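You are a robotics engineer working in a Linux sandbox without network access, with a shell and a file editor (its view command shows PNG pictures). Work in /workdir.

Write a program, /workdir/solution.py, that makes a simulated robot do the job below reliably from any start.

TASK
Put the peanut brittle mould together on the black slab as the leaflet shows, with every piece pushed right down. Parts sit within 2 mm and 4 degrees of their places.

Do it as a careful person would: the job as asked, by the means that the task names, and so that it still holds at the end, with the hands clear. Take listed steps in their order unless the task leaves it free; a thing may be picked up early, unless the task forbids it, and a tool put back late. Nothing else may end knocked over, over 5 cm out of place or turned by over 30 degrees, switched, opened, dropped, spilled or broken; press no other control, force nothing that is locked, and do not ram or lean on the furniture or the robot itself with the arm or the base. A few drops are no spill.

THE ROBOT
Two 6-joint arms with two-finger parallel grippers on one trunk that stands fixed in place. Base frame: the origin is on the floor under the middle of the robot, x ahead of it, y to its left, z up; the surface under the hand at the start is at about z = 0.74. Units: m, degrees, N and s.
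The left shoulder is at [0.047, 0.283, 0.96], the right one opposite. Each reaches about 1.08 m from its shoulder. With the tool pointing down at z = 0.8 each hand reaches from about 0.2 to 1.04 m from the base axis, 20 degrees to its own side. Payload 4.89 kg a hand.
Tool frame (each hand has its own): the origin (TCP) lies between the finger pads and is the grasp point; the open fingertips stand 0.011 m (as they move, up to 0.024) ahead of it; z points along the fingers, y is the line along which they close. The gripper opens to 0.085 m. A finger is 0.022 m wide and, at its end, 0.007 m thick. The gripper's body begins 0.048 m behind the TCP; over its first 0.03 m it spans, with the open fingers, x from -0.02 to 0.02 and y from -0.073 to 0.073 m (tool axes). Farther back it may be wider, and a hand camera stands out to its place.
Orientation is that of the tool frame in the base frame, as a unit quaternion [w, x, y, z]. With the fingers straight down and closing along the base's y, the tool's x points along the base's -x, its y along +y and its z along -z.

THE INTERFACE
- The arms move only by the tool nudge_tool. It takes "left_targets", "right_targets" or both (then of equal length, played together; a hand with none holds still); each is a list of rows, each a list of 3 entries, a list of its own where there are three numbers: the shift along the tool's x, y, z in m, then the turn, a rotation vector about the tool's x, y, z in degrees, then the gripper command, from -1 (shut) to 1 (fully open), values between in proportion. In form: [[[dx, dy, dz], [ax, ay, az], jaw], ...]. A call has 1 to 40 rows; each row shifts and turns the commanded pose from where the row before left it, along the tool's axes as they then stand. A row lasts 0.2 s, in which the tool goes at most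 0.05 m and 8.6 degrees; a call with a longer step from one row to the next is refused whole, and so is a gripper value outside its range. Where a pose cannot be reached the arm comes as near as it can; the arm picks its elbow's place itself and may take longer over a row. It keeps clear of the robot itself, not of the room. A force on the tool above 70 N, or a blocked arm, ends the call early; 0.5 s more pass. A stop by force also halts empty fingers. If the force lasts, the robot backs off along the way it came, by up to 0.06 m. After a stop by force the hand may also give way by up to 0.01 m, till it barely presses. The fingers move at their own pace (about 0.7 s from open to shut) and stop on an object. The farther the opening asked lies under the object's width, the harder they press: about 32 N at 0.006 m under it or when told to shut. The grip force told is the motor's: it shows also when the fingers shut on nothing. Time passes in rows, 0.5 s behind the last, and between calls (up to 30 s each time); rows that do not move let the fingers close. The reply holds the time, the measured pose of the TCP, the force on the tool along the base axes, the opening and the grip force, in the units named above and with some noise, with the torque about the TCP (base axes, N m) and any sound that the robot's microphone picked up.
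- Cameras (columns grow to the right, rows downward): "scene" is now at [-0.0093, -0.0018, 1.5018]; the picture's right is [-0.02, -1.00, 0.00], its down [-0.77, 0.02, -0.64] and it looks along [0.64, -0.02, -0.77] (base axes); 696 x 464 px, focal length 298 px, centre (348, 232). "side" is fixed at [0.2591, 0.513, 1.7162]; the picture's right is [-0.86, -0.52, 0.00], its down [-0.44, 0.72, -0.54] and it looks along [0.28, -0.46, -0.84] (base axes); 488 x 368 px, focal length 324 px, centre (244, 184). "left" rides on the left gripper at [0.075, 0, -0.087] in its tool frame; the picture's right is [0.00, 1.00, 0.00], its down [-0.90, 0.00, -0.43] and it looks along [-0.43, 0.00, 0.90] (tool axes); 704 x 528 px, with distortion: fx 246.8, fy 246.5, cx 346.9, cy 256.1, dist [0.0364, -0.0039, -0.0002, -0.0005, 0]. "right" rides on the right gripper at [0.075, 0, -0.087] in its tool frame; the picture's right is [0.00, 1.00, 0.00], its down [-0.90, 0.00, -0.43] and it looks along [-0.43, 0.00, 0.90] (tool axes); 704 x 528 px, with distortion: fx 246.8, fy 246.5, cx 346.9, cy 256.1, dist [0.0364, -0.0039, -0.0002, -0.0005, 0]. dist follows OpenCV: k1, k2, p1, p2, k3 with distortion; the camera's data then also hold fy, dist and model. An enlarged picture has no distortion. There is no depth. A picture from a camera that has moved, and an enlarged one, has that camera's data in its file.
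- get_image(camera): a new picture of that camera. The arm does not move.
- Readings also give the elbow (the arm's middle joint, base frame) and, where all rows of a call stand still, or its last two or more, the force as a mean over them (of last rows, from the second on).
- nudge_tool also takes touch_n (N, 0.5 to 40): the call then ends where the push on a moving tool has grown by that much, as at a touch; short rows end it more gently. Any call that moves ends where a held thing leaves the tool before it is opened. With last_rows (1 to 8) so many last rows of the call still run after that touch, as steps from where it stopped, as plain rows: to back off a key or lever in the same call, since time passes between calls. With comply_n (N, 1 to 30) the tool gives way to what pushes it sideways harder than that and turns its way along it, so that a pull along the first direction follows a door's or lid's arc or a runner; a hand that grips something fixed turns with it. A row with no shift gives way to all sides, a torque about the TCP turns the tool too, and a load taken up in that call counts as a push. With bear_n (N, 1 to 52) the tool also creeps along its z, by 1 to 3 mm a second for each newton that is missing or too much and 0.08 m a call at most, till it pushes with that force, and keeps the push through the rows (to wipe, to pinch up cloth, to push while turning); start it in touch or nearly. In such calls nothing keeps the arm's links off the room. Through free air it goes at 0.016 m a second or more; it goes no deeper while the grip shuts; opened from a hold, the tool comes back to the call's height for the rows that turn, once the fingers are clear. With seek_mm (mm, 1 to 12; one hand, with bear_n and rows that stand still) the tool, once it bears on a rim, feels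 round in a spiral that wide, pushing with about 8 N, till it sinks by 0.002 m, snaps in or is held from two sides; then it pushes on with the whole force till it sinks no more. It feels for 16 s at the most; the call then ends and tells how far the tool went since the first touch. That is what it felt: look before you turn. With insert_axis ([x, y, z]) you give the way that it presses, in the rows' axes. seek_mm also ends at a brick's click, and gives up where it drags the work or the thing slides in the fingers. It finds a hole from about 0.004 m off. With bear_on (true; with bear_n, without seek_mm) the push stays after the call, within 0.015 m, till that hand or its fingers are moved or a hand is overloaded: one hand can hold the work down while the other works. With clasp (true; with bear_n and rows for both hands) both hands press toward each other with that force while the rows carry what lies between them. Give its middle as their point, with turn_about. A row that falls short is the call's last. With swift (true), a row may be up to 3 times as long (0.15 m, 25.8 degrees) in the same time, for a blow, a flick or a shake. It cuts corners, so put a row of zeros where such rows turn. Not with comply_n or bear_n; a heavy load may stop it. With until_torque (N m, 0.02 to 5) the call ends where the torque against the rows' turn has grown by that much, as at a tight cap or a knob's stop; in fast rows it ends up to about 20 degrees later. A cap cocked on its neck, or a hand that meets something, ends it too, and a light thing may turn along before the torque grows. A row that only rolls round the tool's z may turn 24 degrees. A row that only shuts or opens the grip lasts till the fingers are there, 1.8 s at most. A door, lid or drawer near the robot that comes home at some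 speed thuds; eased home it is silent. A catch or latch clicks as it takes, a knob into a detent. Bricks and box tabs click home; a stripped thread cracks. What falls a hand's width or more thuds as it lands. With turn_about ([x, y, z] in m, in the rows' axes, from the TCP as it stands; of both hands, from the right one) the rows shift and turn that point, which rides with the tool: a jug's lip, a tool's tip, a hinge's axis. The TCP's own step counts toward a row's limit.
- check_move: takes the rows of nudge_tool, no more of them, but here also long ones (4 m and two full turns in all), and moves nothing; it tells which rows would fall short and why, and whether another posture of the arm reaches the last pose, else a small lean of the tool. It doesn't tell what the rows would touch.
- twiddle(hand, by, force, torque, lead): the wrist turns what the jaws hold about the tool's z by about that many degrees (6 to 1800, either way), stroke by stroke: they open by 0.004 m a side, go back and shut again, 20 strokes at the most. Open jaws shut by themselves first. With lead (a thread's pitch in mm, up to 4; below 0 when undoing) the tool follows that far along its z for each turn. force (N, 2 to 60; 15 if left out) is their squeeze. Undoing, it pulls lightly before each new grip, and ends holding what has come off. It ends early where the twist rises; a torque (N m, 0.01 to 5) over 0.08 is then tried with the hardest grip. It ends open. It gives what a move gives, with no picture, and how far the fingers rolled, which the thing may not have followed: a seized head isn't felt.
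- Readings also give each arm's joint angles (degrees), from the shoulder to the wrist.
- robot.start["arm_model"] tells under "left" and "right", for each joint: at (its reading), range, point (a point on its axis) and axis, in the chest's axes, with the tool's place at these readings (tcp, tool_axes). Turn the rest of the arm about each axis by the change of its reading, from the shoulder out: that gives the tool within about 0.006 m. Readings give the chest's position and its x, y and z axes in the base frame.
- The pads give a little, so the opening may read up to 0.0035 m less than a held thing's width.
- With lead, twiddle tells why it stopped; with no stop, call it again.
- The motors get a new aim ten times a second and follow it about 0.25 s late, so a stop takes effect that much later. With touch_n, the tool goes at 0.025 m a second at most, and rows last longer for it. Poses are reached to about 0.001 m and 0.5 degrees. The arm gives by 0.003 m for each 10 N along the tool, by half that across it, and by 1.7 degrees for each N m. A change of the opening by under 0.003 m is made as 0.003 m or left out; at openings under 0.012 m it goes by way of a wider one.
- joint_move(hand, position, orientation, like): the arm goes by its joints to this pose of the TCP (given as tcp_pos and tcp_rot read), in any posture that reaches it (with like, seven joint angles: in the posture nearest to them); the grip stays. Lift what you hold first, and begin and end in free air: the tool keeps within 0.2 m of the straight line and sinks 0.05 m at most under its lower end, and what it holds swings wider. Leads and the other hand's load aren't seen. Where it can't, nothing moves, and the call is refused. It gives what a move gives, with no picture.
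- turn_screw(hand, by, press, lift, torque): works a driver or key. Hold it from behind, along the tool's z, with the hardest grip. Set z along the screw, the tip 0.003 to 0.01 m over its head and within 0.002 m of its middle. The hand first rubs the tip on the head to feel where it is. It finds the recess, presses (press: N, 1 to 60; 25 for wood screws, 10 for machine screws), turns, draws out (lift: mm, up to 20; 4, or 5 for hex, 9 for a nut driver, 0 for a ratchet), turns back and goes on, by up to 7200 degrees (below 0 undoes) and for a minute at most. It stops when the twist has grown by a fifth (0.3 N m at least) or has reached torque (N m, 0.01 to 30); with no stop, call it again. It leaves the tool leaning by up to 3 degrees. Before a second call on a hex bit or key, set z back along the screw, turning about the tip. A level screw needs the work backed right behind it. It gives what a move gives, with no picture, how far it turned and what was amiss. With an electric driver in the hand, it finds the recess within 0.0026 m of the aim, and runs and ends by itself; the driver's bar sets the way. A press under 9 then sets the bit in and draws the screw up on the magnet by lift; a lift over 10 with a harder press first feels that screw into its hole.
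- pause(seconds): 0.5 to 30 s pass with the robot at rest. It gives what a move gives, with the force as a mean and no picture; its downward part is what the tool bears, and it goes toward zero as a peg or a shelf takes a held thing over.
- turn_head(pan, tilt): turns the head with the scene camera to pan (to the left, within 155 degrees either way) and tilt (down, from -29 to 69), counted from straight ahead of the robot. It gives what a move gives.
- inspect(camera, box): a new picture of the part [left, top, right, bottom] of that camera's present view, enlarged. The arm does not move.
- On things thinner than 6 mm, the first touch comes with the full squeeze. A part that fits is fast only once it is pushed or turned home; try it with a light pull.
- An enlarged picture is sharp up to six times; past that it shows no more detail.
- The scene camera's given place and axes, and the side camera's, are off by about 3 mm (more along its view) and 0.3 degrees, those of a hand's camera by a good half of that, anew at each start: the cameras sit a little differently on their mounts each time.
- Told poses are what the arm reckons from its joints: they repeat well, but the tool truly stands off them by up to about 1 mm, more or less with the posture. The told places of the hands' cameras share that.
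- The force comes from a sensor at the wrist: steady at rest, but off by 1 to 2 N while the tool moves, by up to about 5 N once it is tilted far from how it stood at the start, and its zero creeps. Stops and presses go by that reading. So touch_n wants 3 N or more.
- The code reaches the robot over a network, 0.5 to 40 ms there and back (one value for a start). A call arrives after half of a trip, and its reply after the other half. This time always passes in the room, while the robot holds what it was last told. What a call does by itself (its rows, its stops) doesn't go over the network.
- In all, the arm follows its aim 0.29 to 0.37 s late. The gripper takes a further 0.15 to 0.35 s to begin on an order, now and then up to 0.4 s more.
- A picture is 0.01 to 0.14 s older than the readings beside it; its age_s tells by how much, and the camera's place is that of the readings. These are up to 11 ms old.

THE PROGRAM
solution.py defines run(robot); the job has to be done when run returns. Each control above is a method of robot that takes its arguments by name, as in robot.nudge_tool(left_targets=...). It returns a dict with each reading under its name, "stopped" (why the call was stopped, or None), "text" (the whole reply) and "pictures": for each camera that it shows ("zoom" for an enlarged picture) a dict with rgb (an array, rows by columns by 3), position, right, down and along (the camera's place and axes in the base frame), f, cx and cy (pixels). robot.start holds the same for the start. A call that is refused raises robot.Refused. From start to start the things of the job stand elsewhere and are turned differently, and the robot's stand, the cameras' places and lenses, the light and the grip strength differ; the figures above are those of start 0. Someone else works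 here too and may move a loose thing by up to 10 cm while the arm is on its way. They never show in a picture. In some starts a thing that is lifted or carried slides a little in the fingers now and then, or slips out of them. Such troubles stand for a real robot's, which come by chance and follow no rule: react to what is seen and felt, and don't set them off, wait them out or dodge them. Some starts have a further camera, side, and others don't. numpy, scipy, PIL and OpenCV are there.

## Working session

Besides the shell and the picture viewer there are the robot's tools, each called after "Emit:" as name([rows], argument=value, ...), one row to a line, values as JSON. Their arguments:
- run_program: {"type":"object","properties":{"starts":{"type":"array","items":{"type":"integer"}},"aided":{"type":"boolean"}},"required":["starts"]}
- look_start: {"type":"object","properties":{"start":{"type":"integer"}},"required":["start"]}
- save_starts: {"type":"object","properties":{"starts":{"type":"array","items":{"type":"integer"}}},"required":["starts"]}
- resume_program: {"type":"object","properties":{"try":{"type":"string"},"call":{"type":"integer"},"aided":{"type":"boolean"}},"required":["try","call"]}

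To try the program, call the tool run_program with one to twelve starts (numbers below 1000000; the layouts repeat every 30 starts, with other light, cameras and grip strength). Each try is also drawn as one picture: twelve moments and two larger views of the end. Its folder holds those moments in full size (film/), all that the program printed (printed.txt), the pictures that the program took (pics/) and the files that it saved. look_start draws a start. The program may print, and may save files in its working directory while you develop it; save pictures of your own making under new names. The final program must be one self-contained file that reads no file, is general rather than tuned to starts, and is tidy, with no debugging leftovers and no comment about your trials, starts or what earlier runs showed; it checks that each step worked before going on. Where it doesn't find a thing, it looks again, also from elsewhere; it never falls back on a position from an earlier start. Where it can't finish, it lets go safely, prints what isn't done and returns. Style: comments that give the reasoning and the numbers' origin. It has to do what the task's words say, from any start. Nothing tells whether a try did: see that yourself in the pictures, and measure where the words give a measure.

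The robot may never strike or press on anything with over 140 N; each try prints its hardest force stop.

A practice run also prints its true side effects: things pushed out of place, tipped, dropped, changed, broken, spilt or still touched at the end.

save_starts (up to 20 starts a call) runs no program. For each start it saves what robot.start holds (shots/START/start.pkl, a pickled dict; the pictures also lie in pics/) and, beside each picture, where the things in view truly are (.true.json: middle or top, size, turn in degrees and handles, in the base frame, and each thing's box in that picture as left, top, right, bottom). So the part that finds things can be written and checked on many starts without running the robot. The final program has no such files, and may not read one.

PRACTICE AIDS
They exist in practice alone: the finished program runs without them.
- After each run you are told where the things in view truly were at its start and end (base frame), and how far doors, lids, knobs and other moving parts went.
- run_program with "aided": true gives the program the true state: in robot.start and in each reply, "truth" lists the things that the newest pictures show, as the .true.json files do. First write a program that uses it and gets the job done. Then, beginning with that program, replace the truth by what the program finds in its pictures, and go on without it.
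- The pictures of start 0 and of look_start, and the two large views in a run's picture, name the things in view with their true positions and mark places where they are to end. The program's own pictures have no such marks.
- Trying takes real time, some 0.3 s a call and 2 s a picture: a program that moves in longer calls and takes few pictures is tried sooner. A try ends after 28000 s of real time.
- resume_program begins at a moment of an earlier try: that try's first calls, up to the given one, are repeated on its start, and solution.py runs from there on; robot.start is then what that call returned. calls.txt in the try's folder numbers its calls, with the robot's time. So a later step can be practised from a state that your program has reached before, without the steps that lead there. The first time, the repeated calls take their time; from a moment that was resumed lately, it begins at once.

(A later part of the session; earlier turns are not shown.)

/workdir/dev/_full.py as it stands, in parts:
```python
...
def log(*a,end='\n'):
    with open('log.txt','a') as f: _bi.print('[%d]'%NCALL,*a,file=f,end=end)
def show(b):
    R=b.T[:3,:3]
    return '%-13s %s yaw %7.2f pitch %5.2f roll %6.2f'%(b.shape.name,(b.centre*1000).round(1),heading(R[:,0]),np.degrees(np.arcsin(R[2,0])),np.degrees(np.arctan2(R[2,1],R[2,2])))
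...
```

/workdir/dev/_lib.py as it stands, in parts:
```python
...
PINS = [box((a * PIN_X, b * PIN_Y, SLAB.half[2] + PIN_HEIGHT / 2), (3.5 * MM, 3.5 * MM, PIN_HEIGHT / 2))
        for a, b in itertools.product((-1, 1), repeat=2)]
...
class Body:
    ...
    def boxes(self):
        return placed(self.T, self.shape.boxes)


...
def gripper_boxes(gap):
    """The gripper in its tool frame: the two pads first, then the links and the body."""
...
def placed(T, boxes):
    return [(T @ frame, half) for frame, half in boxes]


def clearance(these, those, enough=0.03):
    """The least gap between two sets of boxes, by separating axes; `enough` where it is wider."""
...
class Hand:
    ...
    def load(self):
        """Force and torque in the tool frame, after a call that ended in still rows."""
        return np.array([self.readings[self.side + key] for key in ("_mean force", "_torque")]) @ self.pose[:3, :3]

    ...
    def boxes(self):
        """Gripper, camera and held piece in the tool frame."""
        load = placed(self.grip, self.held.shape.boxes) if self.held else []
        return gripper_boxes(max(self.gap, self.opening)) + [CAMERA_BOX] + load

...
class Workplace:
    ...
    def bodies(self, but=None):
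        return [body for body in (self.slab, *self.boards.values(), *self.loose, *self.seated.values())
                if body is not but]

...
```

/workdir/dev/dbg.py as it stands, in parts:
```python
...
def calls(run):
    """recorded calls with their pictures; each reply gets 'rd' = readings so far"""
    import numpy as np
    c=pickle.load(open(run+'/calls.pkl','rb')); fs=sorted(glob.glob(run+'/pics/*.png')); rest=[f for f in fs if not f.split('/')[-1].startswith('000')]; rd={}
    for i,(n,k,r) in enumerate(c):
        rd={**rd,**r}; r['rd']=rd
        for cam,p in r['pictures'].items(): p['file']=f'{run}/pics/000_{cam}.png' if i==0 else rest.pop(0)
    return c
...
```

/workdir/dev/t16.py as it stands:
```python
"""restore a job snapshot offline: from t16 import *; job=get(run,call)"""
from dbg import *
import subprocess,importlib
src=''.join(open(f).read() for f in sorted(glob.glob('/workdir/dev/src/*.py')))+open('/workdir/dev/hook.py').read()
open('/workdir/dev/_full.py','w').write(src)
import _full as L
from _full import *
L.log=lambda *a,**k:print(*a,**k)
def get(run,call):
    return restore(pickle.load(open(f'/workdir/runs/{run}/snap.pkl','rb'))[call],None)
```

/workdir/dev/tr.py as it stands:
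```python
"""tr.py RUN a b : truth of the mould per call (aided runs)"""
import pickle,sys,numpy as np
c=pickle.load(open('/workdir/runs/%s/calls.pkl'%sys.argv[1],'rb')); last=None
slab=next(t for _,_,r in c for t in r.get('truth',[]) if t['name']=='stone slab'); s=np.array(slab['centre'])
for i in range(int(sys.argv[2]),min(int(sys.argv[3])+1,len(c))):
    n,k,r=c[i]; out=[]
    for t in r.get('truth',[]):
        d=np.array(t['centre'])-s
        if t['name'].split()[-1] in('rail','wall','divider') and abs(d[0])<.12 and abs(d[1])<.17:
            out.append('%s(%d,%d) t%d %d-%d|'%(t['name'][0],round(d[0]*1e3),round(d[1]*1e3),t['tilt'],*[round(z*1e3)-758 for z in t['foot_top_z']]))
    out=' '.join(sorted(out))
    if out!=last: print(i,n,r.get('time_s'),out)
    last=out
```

```bash
cd /workdir; awk -F'[][]' '$2>=660 && $2<=770' runs/043_start36/log.txt | cut -c1-190 | head -60
```

```text
[662]    shut 0.0029 [ 0.0007 -0.0004  0.0181]
[663]    weight [-0.2 -0.3  1.2]
[663]    DROP at row 13 of 14
[665]    FELL ([0.575, -0.096, 0.747], 115, 0.0) ([0.611, 0.001, 0.788], 90, 3.0)
[665] TROUBLE dropped on purpose
[670] slab slab          [604.8  76.4 749. ] yaw  -86.00 pitch  0.00 roll  -0.00 [0.75 0.57]
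[676]    found short divider [6.104e+02 3.000e-01 7.893e+02] yaw -176.95 pitch -0.31 roll  90.47 7.0
[676] mould [0.81 0.79] r(0.7 0.0|0.69) r(0.5 0.0|0.69) e(0.6 0.0|0.62) e(1.1 0.0|0.77) l(0.4 0.0|0.68) l(0.3 0.0|0.71) s(1.0 0.0|0.71) s(1.1 0.0|0.76) s(1.0 0.0|0.79)
[676]    TRUE [0.605, 0.078] r0(-1 0 0 t0) r1(-1 -0 0 t0) e2(0 -1 0 t2) e3(-1 -0 0 t1) l4(-1 0 0 t0) l5(-0 -0 0 t1) s6(-1 -1 0 t1) s7(-1 -1 0 t1) s8(-1 0 0 t1) s10(7 1 16 t90)
[676] choose right short divider [6.104e+02 3.000e-01 7.893e+02] yaw -176.95 pitch -0.31 roll  90.47 cost 7.4 hold [46. 10.  0.] [ 0. -1.  0.] 0.038
[678]    measure [678] short divider [6.103e+02 2.000e-01 7.878e+02] yaw -176.99 pitch  0.77 roll  90.45 moved [ 0.1 -1.6 -0.1] [0.81 0.63 0.95]
[680]    measure [680] short divider [610.5   1.  787.4] yaw -176.99 pitch  0.48 roll  90.41 moved [-0.2 -0.3  0.8] [0.82 0.67 0.95]
[682]    touched, short by 9.3
[682] TROUBLE the fingers met something on their way down
[687] slab slab          [605.   76.3 748.9] yaw  -86.00 pitch  0.00 roll  -0.00 [0.74 0.58]
[693]    found short divider [6.102e+02 1.000e-01 7.889e+02] yaw    2.98 pitch  0.08 roll -90.74 5.5
[693] mould [0.81 0.82] r(0.7 0.0|0.72) r(0.4 0.0|0.74) e(0.2 0.0|0.65) e(1.2 0.0|0.71) l(1.5 0.0|0.68) l(0.4 0.0|0.65) s(1.1 0.0|0.72) s(1.1 0.0|0.73) s(1.0 0.0|0.74)
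[693]    TRUE [0.605, 0.078] r0(-1 0 0 t0) r1(-1 -0 0 t0) e2(0 -1 0 t2) e3(-1 -0 0 t1) l4(-1 0 0 t0) l5(-0 -0 0 t1) s6(-1 -1 0 t1) s7(-1 -1 0 t1) s8(-1 0 0 t1) s10(7 1 16 t90)
[693] choose right short divider [6.102e+02 1.000e-01 7.889e+02] yaw    2.98 pitch  0.08 roll -90.74 cost 12.5 hold [46. -6.  0.] [0. 1. 0.] 0.034
[695]    measure [695] short divider [6.104e+02 7.000e-01 7.878e+02] yaw    3.00 pitch -0.00 roll -90.79 moved [0.2 1.  0.6] [0.82 0.69 0.95]
[697]    measure [697] short divider [610.3   1.4 787.4] yaw    3.00 pitch -0.03 roll -90.82 moved [-0.1  0.4  0.7] [0.8  0.64 0.95]
[699]    touched, short by 9.4
[699] TROUBLE the fingers met something on their way down
[704] slab slab          [604.9  76.2 749. ] yaw  -86.01 pitch  0.00 roll  -0.00 [0.75 0.57]
[710]    found short divider [6.100e+02 2.000e-01 7.897e+02] yaw    2.91 pitch -0.09 roll -90.28 6.6
[710] mould [0.83 0.8 ] r(0.5 0.0|0.73) r(0.5 0.0|0.74) e(0.5 0.0|0.66) e(0.9 0.0|0.82) l(1.4 0.0|0.69) l(0.2 0.0|0.72) s(1.1 -0.0|0.71) s(1.1 0.0|0.66) s(1.0 0.0|0.75)
[710]    TRUE [0.605, 0.078] r0(-1 0 0 t0) r1(0 -0 0 t0) e2(0 -1 0 t2) e3(-1 -0 0 t0) l4(-1 -1 0 t0) l5(-0 -0 0 t1) s6(-0 -1 0 t1) s7(-1 -1 0 t1) s8(-1 0 0 t1) s10(7 1 16 t90)
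[710] choose right short divider [6.100e+02 2.000e-01 7.897e+02] yaw    2.91 pitch -0.09 roll -90.28 cost 12.2 hold [-46.  -6.   0.] [0. 1. 0.] 0.038
[712]    measure [712] short divider [608.9  -0.8 787.1] yaw    2.91 pitch -0.26 roll -90.26 moved [-1.2  2.6 -0.9] [0.77 0.66 0.95]
[714]    measure [714] short divider [ 6.088e+02 -5.000e-01  7.871e+02] yaw    2.91 pitch -0.00 roll -90.28 moved [-0.  -0.   0.3] [0.81 0.64 0.95]
[716]    touched, short by 14.7
[716] TROUBLE the fingers met something on their way down
[721] slab slab          [604.8  76.4 749. ] yaw  -85.95 pitch  0.00 roll  -0.00 [0.75 0.56]
[727]    found short divider [609.9  -0.  788.9] yaw -177.09 pitch  0.12 roll  90.53 5.7
[727] mould [0.84 0.8 ] r(0.5 0.0|0.70) r(0.4 0.0|0.76) e(0.3 0.0|0.63) e(0.9 0.0|0.79) l(1.3 0.0|0.62) l(0.1 0.0|0.70) s(0.9 0.0|0.77) s(0.9 0.0|0.75) s(0.9 0.0|0.77)
[727]    TRUE [0.605, 0.078] r0(-1 0 0 t0) r1(-0 -0 0 t0) e2(0 -1 0 t2) e3(-1 -0 0 t0) l4(-1 -1 0 t0) l5(-0 -0 0 t1) s6(-0 -1 0 t1) s7(-1 -1 0 t1) s8(-1 0 0 t0) s10(7 1 16 t90)
[727] choose right short divider [609.9  -0.  788.9] yaw -177.09 pitch  0.12 roll  90.53 cost 12.6 hold [46. 20.  0.] [ 0. -1.  0.] 0.044
[729]    measure [729] short divider [6.103e+02 1.000e-01 7.884e+02] yaw -177.10 pitch  1.03 roll  90.52 moved [-0.4 -0.5  0.1] [0.8  0.61 0.95]
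[731]    measure [731] short divider [6.094e+02 7.000e-01 7.880e+02] yaw -177.10 pitch  0.48 roll  90.56 moved [ 0.8 -0.4  0.7] [0.8  0.67 0.95]
[733]    touched, short by -1.4
[735]    shut 0.0281 [-0.0459 -0.0005  0.0204]
[736]    weight [0.4 0.1 0.9]
[736] hand over right [0. 1. 0.] 0.046 yaws 0 0
[739]    measure [739] short divider [476.3  78.6 840.7] yaw  179.63 pitch -0.14 roll  44.98 moved [-1.6 -0.5  0.9] [0.77 0.4  0.94]
[741]    measure [741] short divider [476.2  78.6 840.6] yaw  179.60 pitch -0.08 roll  44.89 moved [ 0.1 -0.1 -0.1] [0.71 0.59 0.94]
[744]    shut 0.0032 [0.     0.0004 0.0193]
[749]    line up: arm [ 0.93  0.27 -0.24] [-0.05 -0.04  0.18] met 0.64
[749]       in hand [-0.26 -0.09  0.16] [ 0.   -0.01  0.06] [0.78 0.49]
[751]    landed [ -0.1   5.7 -28.8] [-0.27  0.09  0.35] true [28, 56] 
[755]    enter [0.1 0.6 2.4] [ 0.2 -0.4 -0.2] -0.8 true [26, 54] 
[756]    pushed to -0.2 [-3.0, 1.5, 8.4] true [0, 28] 
[761]    pressed 9 -0.2 -0.3
[764] mould [0.86 0.8 ] r(0.7 0.0|0.72) r(0.2 0.0|0.80) e(0.3 0.0|0.58) e(0.5 0.0|0.70) l(0.3 0.0|0.63) l(0.3 0.0|0.70) s(0.7 0.0|0.67) s(0.8 0.0|0.67) s(0.6 0.0|0.76) s(0.4 0.0|0.84)
[764]    TRUE [0.605, 0.078] r0(-1 0 0 t0) r1(-0 -0 0 t0) e2(0 -0 0 t2) e3(-1 -1 0 t0) l4(-0 0 0 t0) l5(-1 -0 0 t1) s6(-0 -1 0 t1) s7(-1 -0 0 t1) s8(-1 0 0 t0) s9(0 -1 0 t0)
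[764] TROUBLE no short divider can be got hold of
```

```bash
cd /workdir; awk -F'[][]' '$2>=36 && $2<=135' runs/043_start44/log.txt | cut -c1-190 | grep -v "found" | head -50
```

```text
[42] choose left rail          [663.7 382.8 762.8] yaw -170.55 pitch -0.22 roll 179.66 cost 33.6 hold [  0.   0. -23.] [0. 0. 1.] 0.036
[44]    measure [44] rail          [663.5 382.7 763.5] yaw -170.54 pitch -0.03 roll 179.82 moved [ 0.1 -0.1 -0.6] [0.74 0.59 0.95]
[46]    measure [46] rail          [663.6 382.8 763.3] yaw -170.56 pitch -0.10 roll 179.89 moved [-0.1  0.1  0.1] [0.72 0.54 0.95]
[48]    touched, short by 8.2
[48] TROUBLE the fingers met something on their way down
[57] choose left rail          [663.8 382.6 763.3] yaw -170.57 pitch -0.15 roll 179.97 cost 38.8 hold [-10.   0. -23.] [0. 0. 1.] 0.036
[59]    measure [59] rail          [663.4 382.7 763.4] yaw -170.55 pitch  0.03 roll -179.91 moved [ 0.3  0.2 -0.1] [0.76 0.57 0.95]
[61]    measure [61] rail          [663.5 382.5 763.5] yaw -170.55 pitch -0.08 roll -179.89 moved [-0.  -0.3 -0.1] [0.7  0.56 0.95]
[63]    touched, short by 8.4
[63] TROUBLE the fingers met something on their way down
[72] choose left rail          [712.8 518.2 750.3] yaw    1.10 pitch -0.02 roll -87.74 cost 39.8 hold [-46. -19.   0.] [0. 1. 0.] 0.044
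[74]    measure [74] rail          [712.3 518.2 751.2] yaw    1.08 pitch -0.28 roll -87.79 moved [-0.5 -0.9  0.1] [0.86 0.55 0.95]
[76]    measure [76] rail          [712.6 518.3 751.3] yaw    1.02 pitch  0.33 roll -87.80 moved [ 0.3 -0.2  0.1] [0.85 0.52 0.95]
[79]    shut 0.028 [-0.0456  0.0004  0.0187]
[80]    weight [ 0.2 -0.4  1.3]
[80] hand over left [-0. -1. -0.] -0.046 yaws 0 0
[83]    measure [83] rail          [513.7  83.5 839.9] yaw    0.17 pitch -0.45 roll -134.92 moved [-0.4 -0.5  1.1] [0.75 0.57 0.95]
[85]    measure [85] rail          [513.9  83.5 839.6] yaw    0.01 pitch -0.27 roll -134.87 moved [0.2 0.2 0.2] [0.75 0.49 0.94]
[88]    shut 0.0199 [-0.0007  0.0001  0.0188]
[93]    line up: arm [-0.69 -0.83 -2.  ] [-0.02 -0.03  0.02] met 0.5
[93]       in hand [-0.55 -0.39 -0.22] [0.   0.03 0.26] [0.78 0.61]
[95]    landed [  7.9   0.5 -20.8] [-0.04  0.04  0.32] true [20, 48] 
[99]    enter [-0.4 -0.6  2.6] [-0.5  0.1  0.7] -1.0 true [17, 45] 
[100]    pushed to 0.0 [-0.6, -2.9, 9.9] true [0, 28] 
[105]    pressed 0 -1.3 -1.3
[108] mould [0.86 0.82] r(0.2 0.0|0.66)
[108]    TRUE [0.645, 0.081] r0(-0 -0 0 t180)
[108] choose left rail          [663.8 382.4 763.1] yaw -170.55 pitch -0.18 roll 179.89 cost 43.8 hold [ 10.   0. -23.] [0. 0. 1.] 0.036
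[111]    measure [111] rail          [663.5 382.8 763.7] yaw -170.53 pitch  0.07 roll -179.98 moved [ 0.2  0.4 -0.5] [0.73 0.6  0.95]
[113]    measure [113] rail          [663.4 382.6 764. ] yaw -170.55 pitch  0.05 roll -179.94 moved [ 0.1 -0.1 -0.3] [0.74 0.57 0.95]
[115]    touched, short by 7.7
[115] TROUBLE the fingers met something on their way down
[124] choose left rail          [663.7 382.5 763.5] yaw -170.55 pitch -0.16 roll 179.47 cost 48.9 hold [-20.   0. -23.] [0. 0. 1.] 0.036
[126]    measure [126] rail          [663.6 383.  763.6] yaw -170.54 pitch  0.02 roll 179.61 moved [ 0.1  0.5 -0.1] [0.75 0.54 0.95]
[128]    measure [128] rail          [663.4 382.6 763.8] yaw -170.53 pitch  0.04 roll 179.62 moved [ 0.2 -0.3 -0.2] [0.73 0.59 0.94]
[130]    touched, short by 3.1
[132]    shut 0.0199 [ 0.0204 -0.0003  0.028 ]
[133]    weight [-0.2 -0.2  1.5]
[133]    DROP at row 9 of 17
[135]    FELL ([0.609, 0.254, 0.757], 102, 174.0)
[135] TROUBLE dropped on purpose
```

```bash
cd /workdir/dev; cat > t20.py <<'EOF'
from t16 import *
for run,call,side in (('043_start44',48,'left'),('043_start44',115,'left'),('043_start44',130,'left'),('043_start36',682,'right'),('043_start36',699,'right'),('043_start36',716,'right')):
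    job=get(run,call); h=getattr(job,side); C=pickle.load(open(f'/workdir/runs/{run}/calls.pkl','rb'))
    r=C[call][2]; print(run,call,r[side+'_tcp_pos'],r[side+'_finger_gap'],r[side+'_mean force'],r[side+'_wrist_force'],r[side+'_torque'])
    bx=placed(h.pose,gripper_boxes(h.gap))
    for b in job.bodies():
        c=[clearance([x],b.boxes(),0.02) for x in bx]
        if min(c)<0.005:
            t=min((t for t in r['truth'] if b.shape.name in t['name']),key=lambda t:np.linalg.norm(b.centre-t['centre']),default={})
            print('   ',show(b),np.argmin(c),round(min(c)*1e3,1),t.get('centre'),t.get('yaw'))
    c=[clearance([x],placed(job.slab.T,PINS),0.02) for x in bx]; print('    pins',min(c))
EOF
python3 t20.py; ls ../runs/043_start44/pics | sed -n 14,22p
```

```text
006_zoom.png
008_zoom.json
008_zoom.png
012_zoom.json
012_zoom.png
015_zoom.json
015_zoom.png
017_zoom.json
017_zoom.pngTraceback (most recent call last):
  File "/workdir/dev/t20.py", line 4, in <module>
    r=C[call][2]; print(run,call,r[side+'_tcp_pos'],r[side+'_finger_gap'],r[side+'_mean force'],r[side+'_wrist_force'],r[side+'_torque'])
                                                                          ~^^^^^^^^^^^^^^^^^^^^
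KeyError: 'left_mean force'
```

```bash
cd /workdir/dev; sed -i "s/r\[side+'_mean force'\],//" t20.py; python3 t20.py
```

```text
043_start44 48 [0.6632, 0.3821, 0.7949] 0.0356 [0.3, 0.1, 0.6] [-0.05, 0.07, 0.01]
    long divider  [696.4 356.7 763.1] yaw    7.00 pitch  0.06 roll   0.13 0 2.4 [0.696, 0.357, 0.764] 7.0
    pins 0.02
043_start44 115 [0.6539, 0.3809, 0.795] 0.0364 [0.2, -0.2, 1.0] [-0.01, 0.02, 0.01]
    long divider  [696.5 356.5 763.1] yaw    7.07 pitch  0.28 roll  -0.25 0 2.3 [0.696, 0.357, 0.764] 7.0
    pins 0.02
043_start44 130 [0.6836, 0.3867, 0.7903] 0.0361 [-0.1, -0.3, 0.4] [0.1, -0.01, 0.01]
    long divider  [696.3 356.6 763.9] yaw    7.05 pitch  0.12 roll   0.20 0 4.6 [0.696, 0.356, 0.764] 7.0
    pins 0.02
043_start36 682 [0.5647, -0.0017, 0.8075] 0.0383 [0.1, -0.3, 0.4] [0.17, 0.04, 0.02]
    end wall      [611.7 -31.2 772. ] yaw    4.02 pitch -0.00 roll  -0.00 0 1.4 [0.612, -0.029, 0.772] 4.0
    pins 0.02
043_start36 699 [0.6559, 0.0043, 0.8027] 0.0337 [0.2, 1.8, 1.4] [0.04, 0.07, 0.02]
    end wall      [611.9 -31.1 771.9] yaw    3.90 pitch  0.00 roll  -0.00 0 3.2 [0.612, -0.029, 0.772] 4.0
    pins 0.02
043_start36 716 [0.5629, -0.0025, 0.8077] 0.0376 [0.1, 0.3, 0.2] [0.12, 0.08, 0.01]
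    rail          [531.8  71.3 772. ] yaw  -86.18 pitch  0.00 roll   0.00 1 4.8 [0.532, 0.073, 0.772] 94.0
    end wall      [612.2 -31.8 772. ] yaw    3.57 pitch -0.00 roll  -0.00 1 1.3 [0.612, -0.029, 0.772] 4.0
    pins 0.02
```

View /workdir/runs/043_start44/pics/046_zoom.png

```text
The path /workdir/runs/043_start44/pics/046_zoom.png does not exist. Please provide a valid path.
```

```bash
cd /workdir; awk -F'[][]' '$2>=385 && $2<=480' runs/043_start30/log.txt | cut -c1-170 | grep -v "found" | head -50
```

```text
[387]    enter [-0.1  0.6  2.3] [ 0.2 -0.1 -0.6] -0.3 true [25, 55] 
[391]    enter [0.7 0.6 1.1] [ 2.  -0.6 -2.9] -0.5 true [22, 60] g2:29 e4:38 
[392]    enter [0.7 0.3 1.4] [ 0.9 -0.4 -1.8] 0.3 true [22, 59] g2:29 e4:37 
[393]    astride [  4.8  -1.  -26.7] [2.7, 2.7, -0.5] true [23, 58] g2:29 e4:37 
[394]    pushed to 6.6 [-1.8, 10.6, 20.3] true [0, 43] g178:29 
[395]    pushed to 6.6 [-2.3, 9.0, 20.3] true [0, 43] g178:29 
[396]    pushed to 6.5 [-2.6, 8.6, 20.2] true [0, 43] g178:29 
[402]    pressed 4 7.6 7.4
[405]    pressed 4 7.5 7.2
[408]    pressed 4 7.6 7.3
[412]    pressed 4 12.8 12.6
[415]    pressed 4 12.8 12.2
[418]    pressed 4 12.9 12.5
[422]    pressed 4 1.9 1.8
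[426]    pressed 4 2.0 1.9
[430]    pressed 4 2.0 1.9
[431] TROUBLE the long divider is not right down
[436] slab slab          [603.7  48.8 749. ] yaw  -88.15 pitch  0.00 roll  -0.00 [0.92 0.83]
[442] mould [0.82 0.85] r(0.2 0.0|0.61) r(0.2 0.0|0.77) e(0.5 0.0|0.74) e(0.9 0.0|0.60)
[442]    TRUE [0.602, 0.049] r0(-1 0 0 t178) r1(-0 1 0 t0) e2(0 1 0 t0) e3(-0 0 0 t1) l4(-1 3 7 t5)
[442] choose right long divider  [626.9  50.3 779.2] yaw   93.50 pitch -3.41 roll   2.40 cost 0.9 hold [27.  0. 19.] [ 0.  0. -1.] 0.019
[444]    measure [444] long divider  [625.3  50.1 779. ] yaw   93.49 pitch -3.83 roll   2.47 moved [-0.1  1.6 -0.3] [0.78 0.49 0.95]
[446]    measure [446] long divider  [625.5  50.2 779.2] yaw   93.41 pitch -3.95 roll   2.49 moved [ 0.1 -0.2  0.1] [0.76 0.55 0.95]
[449]    shut 0.0032 [-0.0262  0.0004  0.0186]
[449] TROUBLE no way for the left arm to [0.6  0.16 0.82]
[458] choose right long divider  [625.3  50.4 780.5] yaw   93.11 pitch -3.61 roll   0.49 cost 5.9 hold [-27.   0.  19.] [ 0.  0. -1.] 0.019
[460]    measure [460] long divider  [624.9  50.5 780.7] yaw   93.16 pitch -3.76 roll   0.58 moved [0.1 0.4 0.2] [0.83 0.59 0.95]
[462]    measure [462] long divider  [624.8  50.1 780.5] yaw   93.18 pitch -3.89 roll   0.58 moved [-0.5  0.1 -0.2] [0.79 0.6  0.95]
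[465]    shut 0.0028 [-0.0261 -0.0001  0.0188]
[467]    hold 2 left [470] sank 0.2 [  0.9  -3.1 -43.9] 2
[471]    weight [-18.1  -1.7  23.1]
[472] TROUBLE the long divider does not come free
[474]       STOP t 1095.7 stopped in row 4 (left hand): the held thing left the tool; the commanded pose is now the measured one
[480] slab slab          [603.5  48.4 749. ] yaw  -88.23 pitch  0.00 roll  -0.00 [0.92 0.81]
```

```bash
cd /workdir; grep -E "TRUE|pressed 4|TROUB" runs/043_start31/log.txt | cut -c1-170 | sed -n 5,26p
```

```text
[114]    TRUE [0.562, 0.095] r0(0 -1 0 t0) r1(-0 -0 0 t0)
[125] TROUBLE dropped on purpose
[186]    TRUE [0.562, 0.095] r0(-1 0 0 t0) r1(-0 -0 0 t0) e2(0 1 0 t0)
[197] TROUBLE dropped on purpose
[319]    TRUE [0.563, 0.095] r0(-1 0 0 t0) r1(-0 -0 0 t0) e2(0 -0 0 t0) e3(-1 0 0 t0)
[329] TROUBLE dropped on purpose
[340]    TRUE [0.563, 0.095] r0(-1 0 0 t0) r1(-0 -0 0 t0) e2(0 -0 0 t0) e3(-1 0 0 t0) l4(-157 10 -1 t90)
[381]    pressed 4 2.4 0.4
[385]    pressed 4 1.2 -0.3
[389]    pressed 4 1.4 -0.2
[392]    TRUE [0.563, 0.095] r0(-1 0 1 t0) r1(-1 -0 0 t0) e2(0 -0 0 t2) e3(-1 0 0 t0) l4(-1 -0 2 t2)
[403] TROUBLE dropped on purpose
[420] TROUBLE the fingers did not get the long divider
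[437] TROUBLE the fingers did not get the long divider
[454] TROUBLE the fingers did not get the long divider
[471] TROUBLE the fingers did not get the long divider
[494] TROUBLE the fingers did not get the long divider
[511] TROUBLE the fingers did not get the long divider
```

```bash
cd /workdir; awk -F'[][]' '$2>=345 && $2<=386' runs/043_start30/log.txt | cut -c1-170 | grep -v "found" | tail -14; echo; awk -F'[][]' '$2>=360 && $2<=392' runs/043_start31/log.txt | cut -c1-170 | grep -v found; cd dev; python3 tr.py 043_start30 383 403 | cut -c1-200; python3 tr.py 043_start31 372 392 | cut -c1-200
```

```text
[358]    TRUE [0.604, 0.045] r0(-0 1 0 t180) r1(0 -0 0 t1) e2(0 0 0 t0) e3(-0 2 0 t0) l4(-18 -13 4 t92)
[358] choose left long divider  [611.4  62.8 776.2] yaw  106.66 pitch  7.61 roll -90.71 cost 5.8 hold [-46. -17.   0.] [0. 1. 0.] 0.044
[361]    measure [361] long divider  [610.8  63.6 776.2] yaw  106.72 pitch  6.77 roll -90.58 moved [0.9 0.1 0.3] [0.73 0.54 0.95]
[363]    measure [363] long divider  [610.6  63.8 775.6] yaw  106.69 pitch  7.13 roll -90.66 moved [0.2 0.6 0.2] [0.71 0.53 0.91]
[365]    touched, short by -6.2
[367]    shut 0.0276 [-0.0454  0.0002  0.0127]
[368]    weight [-0.  -0.1  0.5]
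[368] hand over left [-0. -1. -0.] -0.045 yaws -165 15
[371]    measure [371] long divider  [477.2  43.9 838.1] yaw -162.66 pitch -1.57 roll -44.54 moved [-1.5  2.9 -0.3] [0.56 0.51 0.94]
[373]    measure [373] long divider  [476.2  43.3 838.2] yaw -163.03 pitch -1.40 roll -44.75 moved [1.1 0.2 0.2] [0.58 0.43 0.94]
[376]    shut 0.0032 [ 0.0004 -0.0001  0.0191]
[381]    line up: arm [-1.89 -0.37 -0.52] [-0.05  0.09  0.01] met 0.72
[381]       in hand [ 0.   -0.84 -0.18] [0.   0.01 0.03] [0.79 0.27]
[383]    landed [  6.2   7.7 -27.3] [-0.17 -0.09 -0.16] true [28, 56] 

[363]    line up: arm [-0.55 -0.4  -0.58] [ 0.   -0.06  0.06] met 0.69
[363]       in hand [-0.    0.12  0.23] [ 0.   -0.   -0.05] [0.76 0.5 ]
[365]    landed [  5.6   6.8 -29.7] [ 0.09 -0.37  0.04] true [28, 56] 
[369]    enter [0.5 0.3 2.3] [-0.3 -0.3 -1.1] 0.7 true [26, 54] 
[373]    enter [-0.1  0.3  2.7] [ 0.5 -0.6 -1.2] -0.6 true [25, 54] 
[374]    astride [  1.1   0.2 -24.9] [-0.6, -3.2, 0.4] true [24, 54] 
[375]    pushed to 0.4 [-2.1, -5.0, 10.9] true [0, 30] 
[381]    pressed 4 2.4 0.4
[385]    pressed 4 1.2 -0.3
[389]    pressed 4 1.4 -0.2
[392] mould [0.81 0.83] r(1.1 0.0|0.66) r(0.3 0.0|0.79) e(0.3 0.0|0.48) e(0.5 0.0|0.69) l(1.1 0.0|0.53)
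[392]    TRUE [0.563, 0.095] r0(-1 0 1 t0) r1(-1 -0 0 t0) e2(0 -0 0 t2) e3(-1 0 0 t0) l4(-1 -0 2 t2)
[392] choose left long divider  [604.1 345.3 762.6] yaw   -1.20 pitch  0.23 roll   0.49 cost 32.9 hold [-27.   0.  19.] [ 0.  0. -1.] 0.019
383 nudge_tool 880.1 e(-3,108) t0 0-28| e(7,-108) t0 0-28| g(-72,-3) t1 0-28| g(75,3) t180 0-28| l(30,7) t0 28-56|
384 nudge_tool 881.0 e(-3,108) t0 0-28| e(7,-108) t0 0-28| g(-72,-3) t1 0-28| g(75,3) t180 0-28| l(30,7) t0 30-58|
385 nudge_tool 882.7 e(-3,108) t0 0-28| e(7,-108) t0 0-28| g(-72,-3) t1 0-28| g(75,3) t180 0-28| l(29,0) t0 30-58|
386 nudge_tool 884.2 e(-3,108) t0 0-28| e(7,-108) t0 0-28| g(-72,-3) t1 0-28| g(75,3) t180 0-28| l(30,0) t0 30-58|
387 nudge_tool 885.9 e(-3,108) t0 0-28| e(7,-108) t0 0-28| g(-72,-3) t1 0-28| g(75,3) t180 0-28| l(30,0) t0 25-55|
388 nudge_tool 886.8 e(-3,108) t0 0-28| e(6,-108) t2 0-34| g(-72,-4) t2 0-29| g(75,3) t180 0-28| l(30,1) t1 29-59|
389 nudge_tool 889.3 e(-3,108) t0 0-28| e(6,-108) t4 1-38| g(-72,-3) t3 0-29| g(74,3) t180 0-28| l(24,2) t1 28-60|
390 nudge_tool 890.8 e(-4,113) t0 0-28| e(3,-103) t4 1-38| g(-74,2) t3 0-29| g(72,7) t180 0-28| l(23,6) t0 31-60|
391 nudge_tool 892.5 e(-5,113) t0 0-28| e(3,-103) t4 1-38| g(-74,2) t2 0-29| g(72,7) t180 0-28| l(23,7) t2 22-60|
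392 nudge_tool 896.2 e(-5,113) t0 0-28| e(3,-103) t4 0-37| g(-74,2) t2 0-29| g(72,7) t180 0-28| l(22,7) t2 22-59|
393 nudge_tool 897.7 e(-5,112) t0 0-29| e(2,-104) t4 0-37| g(-74,1) t2 0-29| g(72,7) t180 0-28| l(21,5) t2 23-58|
394 nudge_tool 899.0 e(-5,111) t1 0-28| e(3,-104) t1 0-28| g(-74,1) t0 0-28| g(72,6) t178 0-29| l(22,5) t3 0-43|
396 nudge_tool 906.0 e(-5,111) t1 0-28| e(3,-104) t1 0-28| g(-74,1) t0 0-28| g(72,6) t178 0-29| l(22,5) t4 0-43|
397 nudge_tool 909.5 e(-5,111) t1 0-28| e(3,-104) t1 0-28| g(-74,1) t0 0-28| g(72,6) t178 0-29| l(22,5) t3 0-43|
398 nudge_tool 911.3 e(-5,111) t1 0-28| e(3,-104) t1 0-28| g(-74,1) t0 0-28| g(72,6) t178 0-29| l(22,5) t4 0-43|
401 nudge_tool 924.2 e(-5,111) t1 0-28| e(3,-104) t1 0-28| g(-74,1) t0 0-28| g(72,6) t178 0-29| l(22,5) t3 0-43|
402 nudge_tool 927.0 e(-4,111) t1 0-28| e(3,-104) t1 0-28| g(-74,1) t0 0-28| g(72,6) t178 0-29| l(22,5) t4 0-43|
372 nudge_tool 838.1 e(-6,-107) t0 0-28| e(8,108) t0 0-28| g(-72,5) t0 0-28| g(74,-4) t0 0-28| l(21,-7) t0 30-59|
373 nudge_tool 839.8 e(-6,-107) t0 0-28| e(8,108) t0 0-28| g(-72,5) t0 0-28| g(74,-4) t0 0-28| l(21,-7) t0 25-54|
374 nudge_tool 841.3 e(-6,-107) t0 0-28| e(8,109) t0 0-28| g(-72,6) t0 0-28| g(74,-4) t0 0-28| l(21,-3) t0 24-54|
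375 nudge_tool 842.6 e(-6,-107) t0 0-28| e(8,108) t3 0-29| g(-72,5) t0 0-28| g(74,-4) t0 0-28| l(22,0) t1 0-30|
376 nudge_tool 844.8 e(-6,-107) t0 0-28| e(8,108) t2 0-29| g(-72,5) t0 0-28| g(74,-4) t0 0-28| l(22,0) t2 0-35|
379 nudge_tool 858.8 e(-6,-107) t0 0-28| e(8,108) t3 0-28| g(-72,5) t0 0-28| g(74,-4) t0 0-28| l(22,0) t1 0-33|
380 nudge_tool 861.7 e(-6,-107) t0 0-28| e(8,108) t4 0-29| g(-72,5) t0 0-28| g(74,-4) t0 0-28| l(22,0) t0 0-28|
381 nudge_tool 862.6 e(-6,-107) t0 0-28| e(8,108) t3 0-29| g(-72,5) t0 0-28| g(74,-4) t0 0-29| l(22,0) t0 0-29|
382 nudge_tool 863.5 e(-6,-107) t0 0-28| e(8,108) t2 0-28| g(-72,5) t0 0-28| g(74,-4) t0 0-29| l(22,0) t1 0-33|
383 nudge_tool 867.0 e(-6,-107) t0 0-28| e(8,108) t3 0-28| g(-72,5) t0 0-28| g(74,-4) t0 0-29| l(22,0) t1 0-31|
384 nudge_tool 870.3 e(-6,-107) t0 0-28| e(8,108) t4 0-29| g(-72,5) t0 0-29| g(74,-4) t0 0-29| l(22,0) t1 0-28|
385 nudge_tool 871.2 e(-6,-107) t0 0-28| e(8,108) t4 0-28| g(-72,5) t0 0-28| g(74,-4) t0 0-29| l(22,0) t1 0-28|
386 nudge_tool 872.1 e(-6,-107) t0 0-28| e(8,108) t2 0-28| g(-72,5) t0 0-28| g(74,-4) t0 0-29| l(22,0) t1 0-33|
387 nudge_tool 875.1 e(-6,-107) t0 0-28| e(8,108) t3 0-28| g(-72,5) t0 0-28| g(74,-4) t0 0-29| l(22,0) t1 0-32|
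388 nudge_tool 878.4 e(-6,-107) t0 0-28| e(8,108) t4 0-29| g(-72,5) t0 0-29| g(74,-4) t0 0-29| l(22,0) t1 0-28|
389 nudge_tool 879.3 e(-6,-107) t0 0-28| e(8,108) t3 0-28| g(-72,5) t0 0-28| g(74,-4) t0 0-29| l(22,0) t1 0-28|
390 nudge_tool 880.2 e(-6,-107) t0 0-28| e(8,108) t2 0-28| g(-72,6) t0 0-28| g(74,-4) t0 0-29| l(22,0) t2 0-33|
```

```bash
cd /workdir; cat > dev/stats.py <<'EOF'
"""stats.py NNN..: per insertion: shape letter, number of enter readings / pushes"""
import sys,glob,re
for n in sys.argv[1:]:
    for d in sorted(glob.glob('/workdir/runs/%s_*'%n)):
        out=[];cur=None
        for l in open(d+'/log.txt'):
            if ' choose ' in l: shape=l.split()[3][0]
            if 'landed' in l: cur=[shape,0,0,0]; out.append(cur)
            elif ' enter ' in l and cur: cur[1]+=1
            elif 'pushed to' in l and cur: cur[2]+=1
            elif 'not right down' in l and cur: cur[3]='!'
        print(d[-11:],' '.join('%s%d/%d%s'%(s,e,p,x or '') for s,e,p,x in out))
EOF
python3 dev/stats.py 041 043
```

```text
041_start10 r1/1 r1/1 e2/1 e2/1 l1/1 l1/1 s1/1 s1/1 s1/1
041_start12 r1/1 r1/1 e1/1 e0/0 e1/1 l1/3!
041_start13 r1/1 r1/1 e1/1 e1/1 l1/1 l1/1 s2/1 s1/1 s1/1 s4/1 s1/1
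041_start14 r1/1
041_start15 r1/1 r1/1 e2/1 e1/3 l1/1 l1/1 s1/1 s1/1 s2/1 s1/1 s1/1
041_start16 r1/1 r1/1 e1/1 e1/1 l1/1 l1/1 s1/1 s1/1 s1/1 s1/1 s1/1
041_start17 r1/1 r1/1 e1/1 e1/1 l1/1 l1/1 s1/1 s1/1 s1/2 s1/3 s1/1
041_start18 r1/1 r1/1 e1/3 e1/1 l1/1 l1/1 s1/1 s1/2 s1/3 s1/3 s1/1
041_start19 r1/1 r1/1 e1/1 e1/3 l1/1 l1/1 s1/1 s1/1 s1/1 s1/1 s1/1
/041_start7 r1/1 r1/1 e1/1
/041_start8 r1/1 r1/1 e1/1 e1/1 l1/1 l1/1 s1/1 s1/1 s1/1 s2/1
/041_start9 r1/1 r1/1 e1/1 e1/1 l1/1 l1/1 s1/1 s1/1 s1/1 s1/1 s1/1
043_start30 r2/1 r1/1 e1/3 e1/2 l3/3!
043_start31 r1/1 r1/1 e1/1 e1/3 l2/1
043_start32 r1/1 r1/1 e1/1 e1/1 l2/1
043_start33 r1/1 r1/1 e1/3 e1/2 l2/1
043_start35 r1/1 r1/1 e1/3
043_start36 r1/1 r1/1 e1/3 e1/1 l2/1 l4/1 s1/3 s1/1 s1/1 s1/1
043_start37 r1/1 r1/1 e1/3 e1/1 l2/1
043_start44 r1/1 r3/1 e1/1 e1/1 l2/1 l2/1 s1/1 s1/1 s1/1 s1/1
```

```bash
cd /workdir; for f in 043_start33 043_start36 041_start18 041_start17; do echo $f; grep -E "pushed to|pressed|enter|landed" runs/$f/log.txt | awk '/landed/{buf="";n=0;p=0} {buf=buf"\n"$0} /pushed/{n++} /pressed/{p++; if(n>=3&&p==1)print buf}' | cut -c1-120 | grep -v landed; done
```

```text
043_start33

[181]    enter [-0.   0.   2.3] [ 0.   0.1 -0. ] -0.6 true [26, 54] 
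[182]    pushed to 5.3 [-7.8, 0.4, 20.7] true [2, 38] g2:29 
[183]    pushed to 4.8 [-4.7, 0.5, 19.5] true [1, 38] g2:29 
[184]    pushed to 4.3 [-4.4, 0.4, 17.3] true [1, 37] g2:29 
[190]    pressed 2 4.1 -0.6
043_start36

[167]    enter [-0.2 -0.4  2.4] [ 1.3 -0.7 -1.4] -1.8 true [25, 54] 
[168]    pushed to 5.4 [-4.8, -1.5, 19.0] true [7, 36] g4:30 
[169]    pushed to 5.1 [-4.9, -3.4, 17.7] true [7, 36] g4:30 
[170]    pushed to 4.9 [-4.8, -3.5, 17.5] true [6, 36] g4:30 
[177]    pressed 2 6.6 -1.1

[512]    enter [0.7 0.2 2.4] [ 0.1 -0.2 -0.5] -0.5 true [25, 54] 
[513]    pushed to 7.8 [-4.2, -1.7, 22.0] true [14, 46] g4:29 
[514]    pushed to 7.3 [-2.9, -2.3, 20.7] true [13, 46] g4:29 
[515]    pushed to 6.6 [-2.9, -2.3, 20.2] true [13, 45] g4:29 
[521]    pressed 6 13.8 9.8
041_start18

[90]    enter [0.2 0.5 2.2] [ 0.6 -0.5 -1.5] -1.2 true [26, 54] 
[91]    pushed to 4.0 [-1.0, -2.9, 14.8] true [5, 37] g3:29 
[92]    pushed to 3.6 [-0.3, -2.2, 14.3] true [4, 36] g4:29 
[93]    pushed to 3.2 [0.0, -1.7, 12.8] true [4, 36] g4:29 
[100]    pressed 2 5.3 0.3

[378]    enter [-0.5 -0.2  2.4] [ 1.4 -0.1 -0.7] -1.9 true [26, 54] 
[379]    pushed to 7.0 [-4.1, -1.8, 21.8] true [6, 48] 
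[380]    pushed to 3.1 [-2.2, -2.1, 13.8] true [3, 43] 
[381]    pushed to 3.0 [-2.5, -2.2, 14.4] true [3, 43] 
[387]    pressed 8 8.8 -0.4

[410]    enter [-0.6  0.5  2.7] [ 1.   0.1 -0.9] -1.9 true [26, 54] 
[411]    pushed to 9.1 [-3.6, -4.6, 26.4] true [8, 53] 
[412]    pushed to 8.6 [-3.7, -4.6, 26.2] true [7, 52] 
[413]    pushed to 8.1 [-2.5, -3.7, 24.3] true [7, 52] 
[419]    pressed 9 8.7 -0.3
041_start17

[372]    enter [-0.5  0.1  2.2] [ 0.7 -0.6 -1.1] -2.2 true [26, 54] g4:29 
[373]    pushed to 5.3 [-2.9, -4.2, 20.2] true [7, 38] g4:29 
[374]    pushed to 4.9 [-3.8, -6.6, 19.5] true [7, 37] g4:29 
[375]    pushed to 4.3 [-3.8, -6.5, 19.3] true [6, 37] g4:29 
[381]    pressed 9 7.0 -0.0
```

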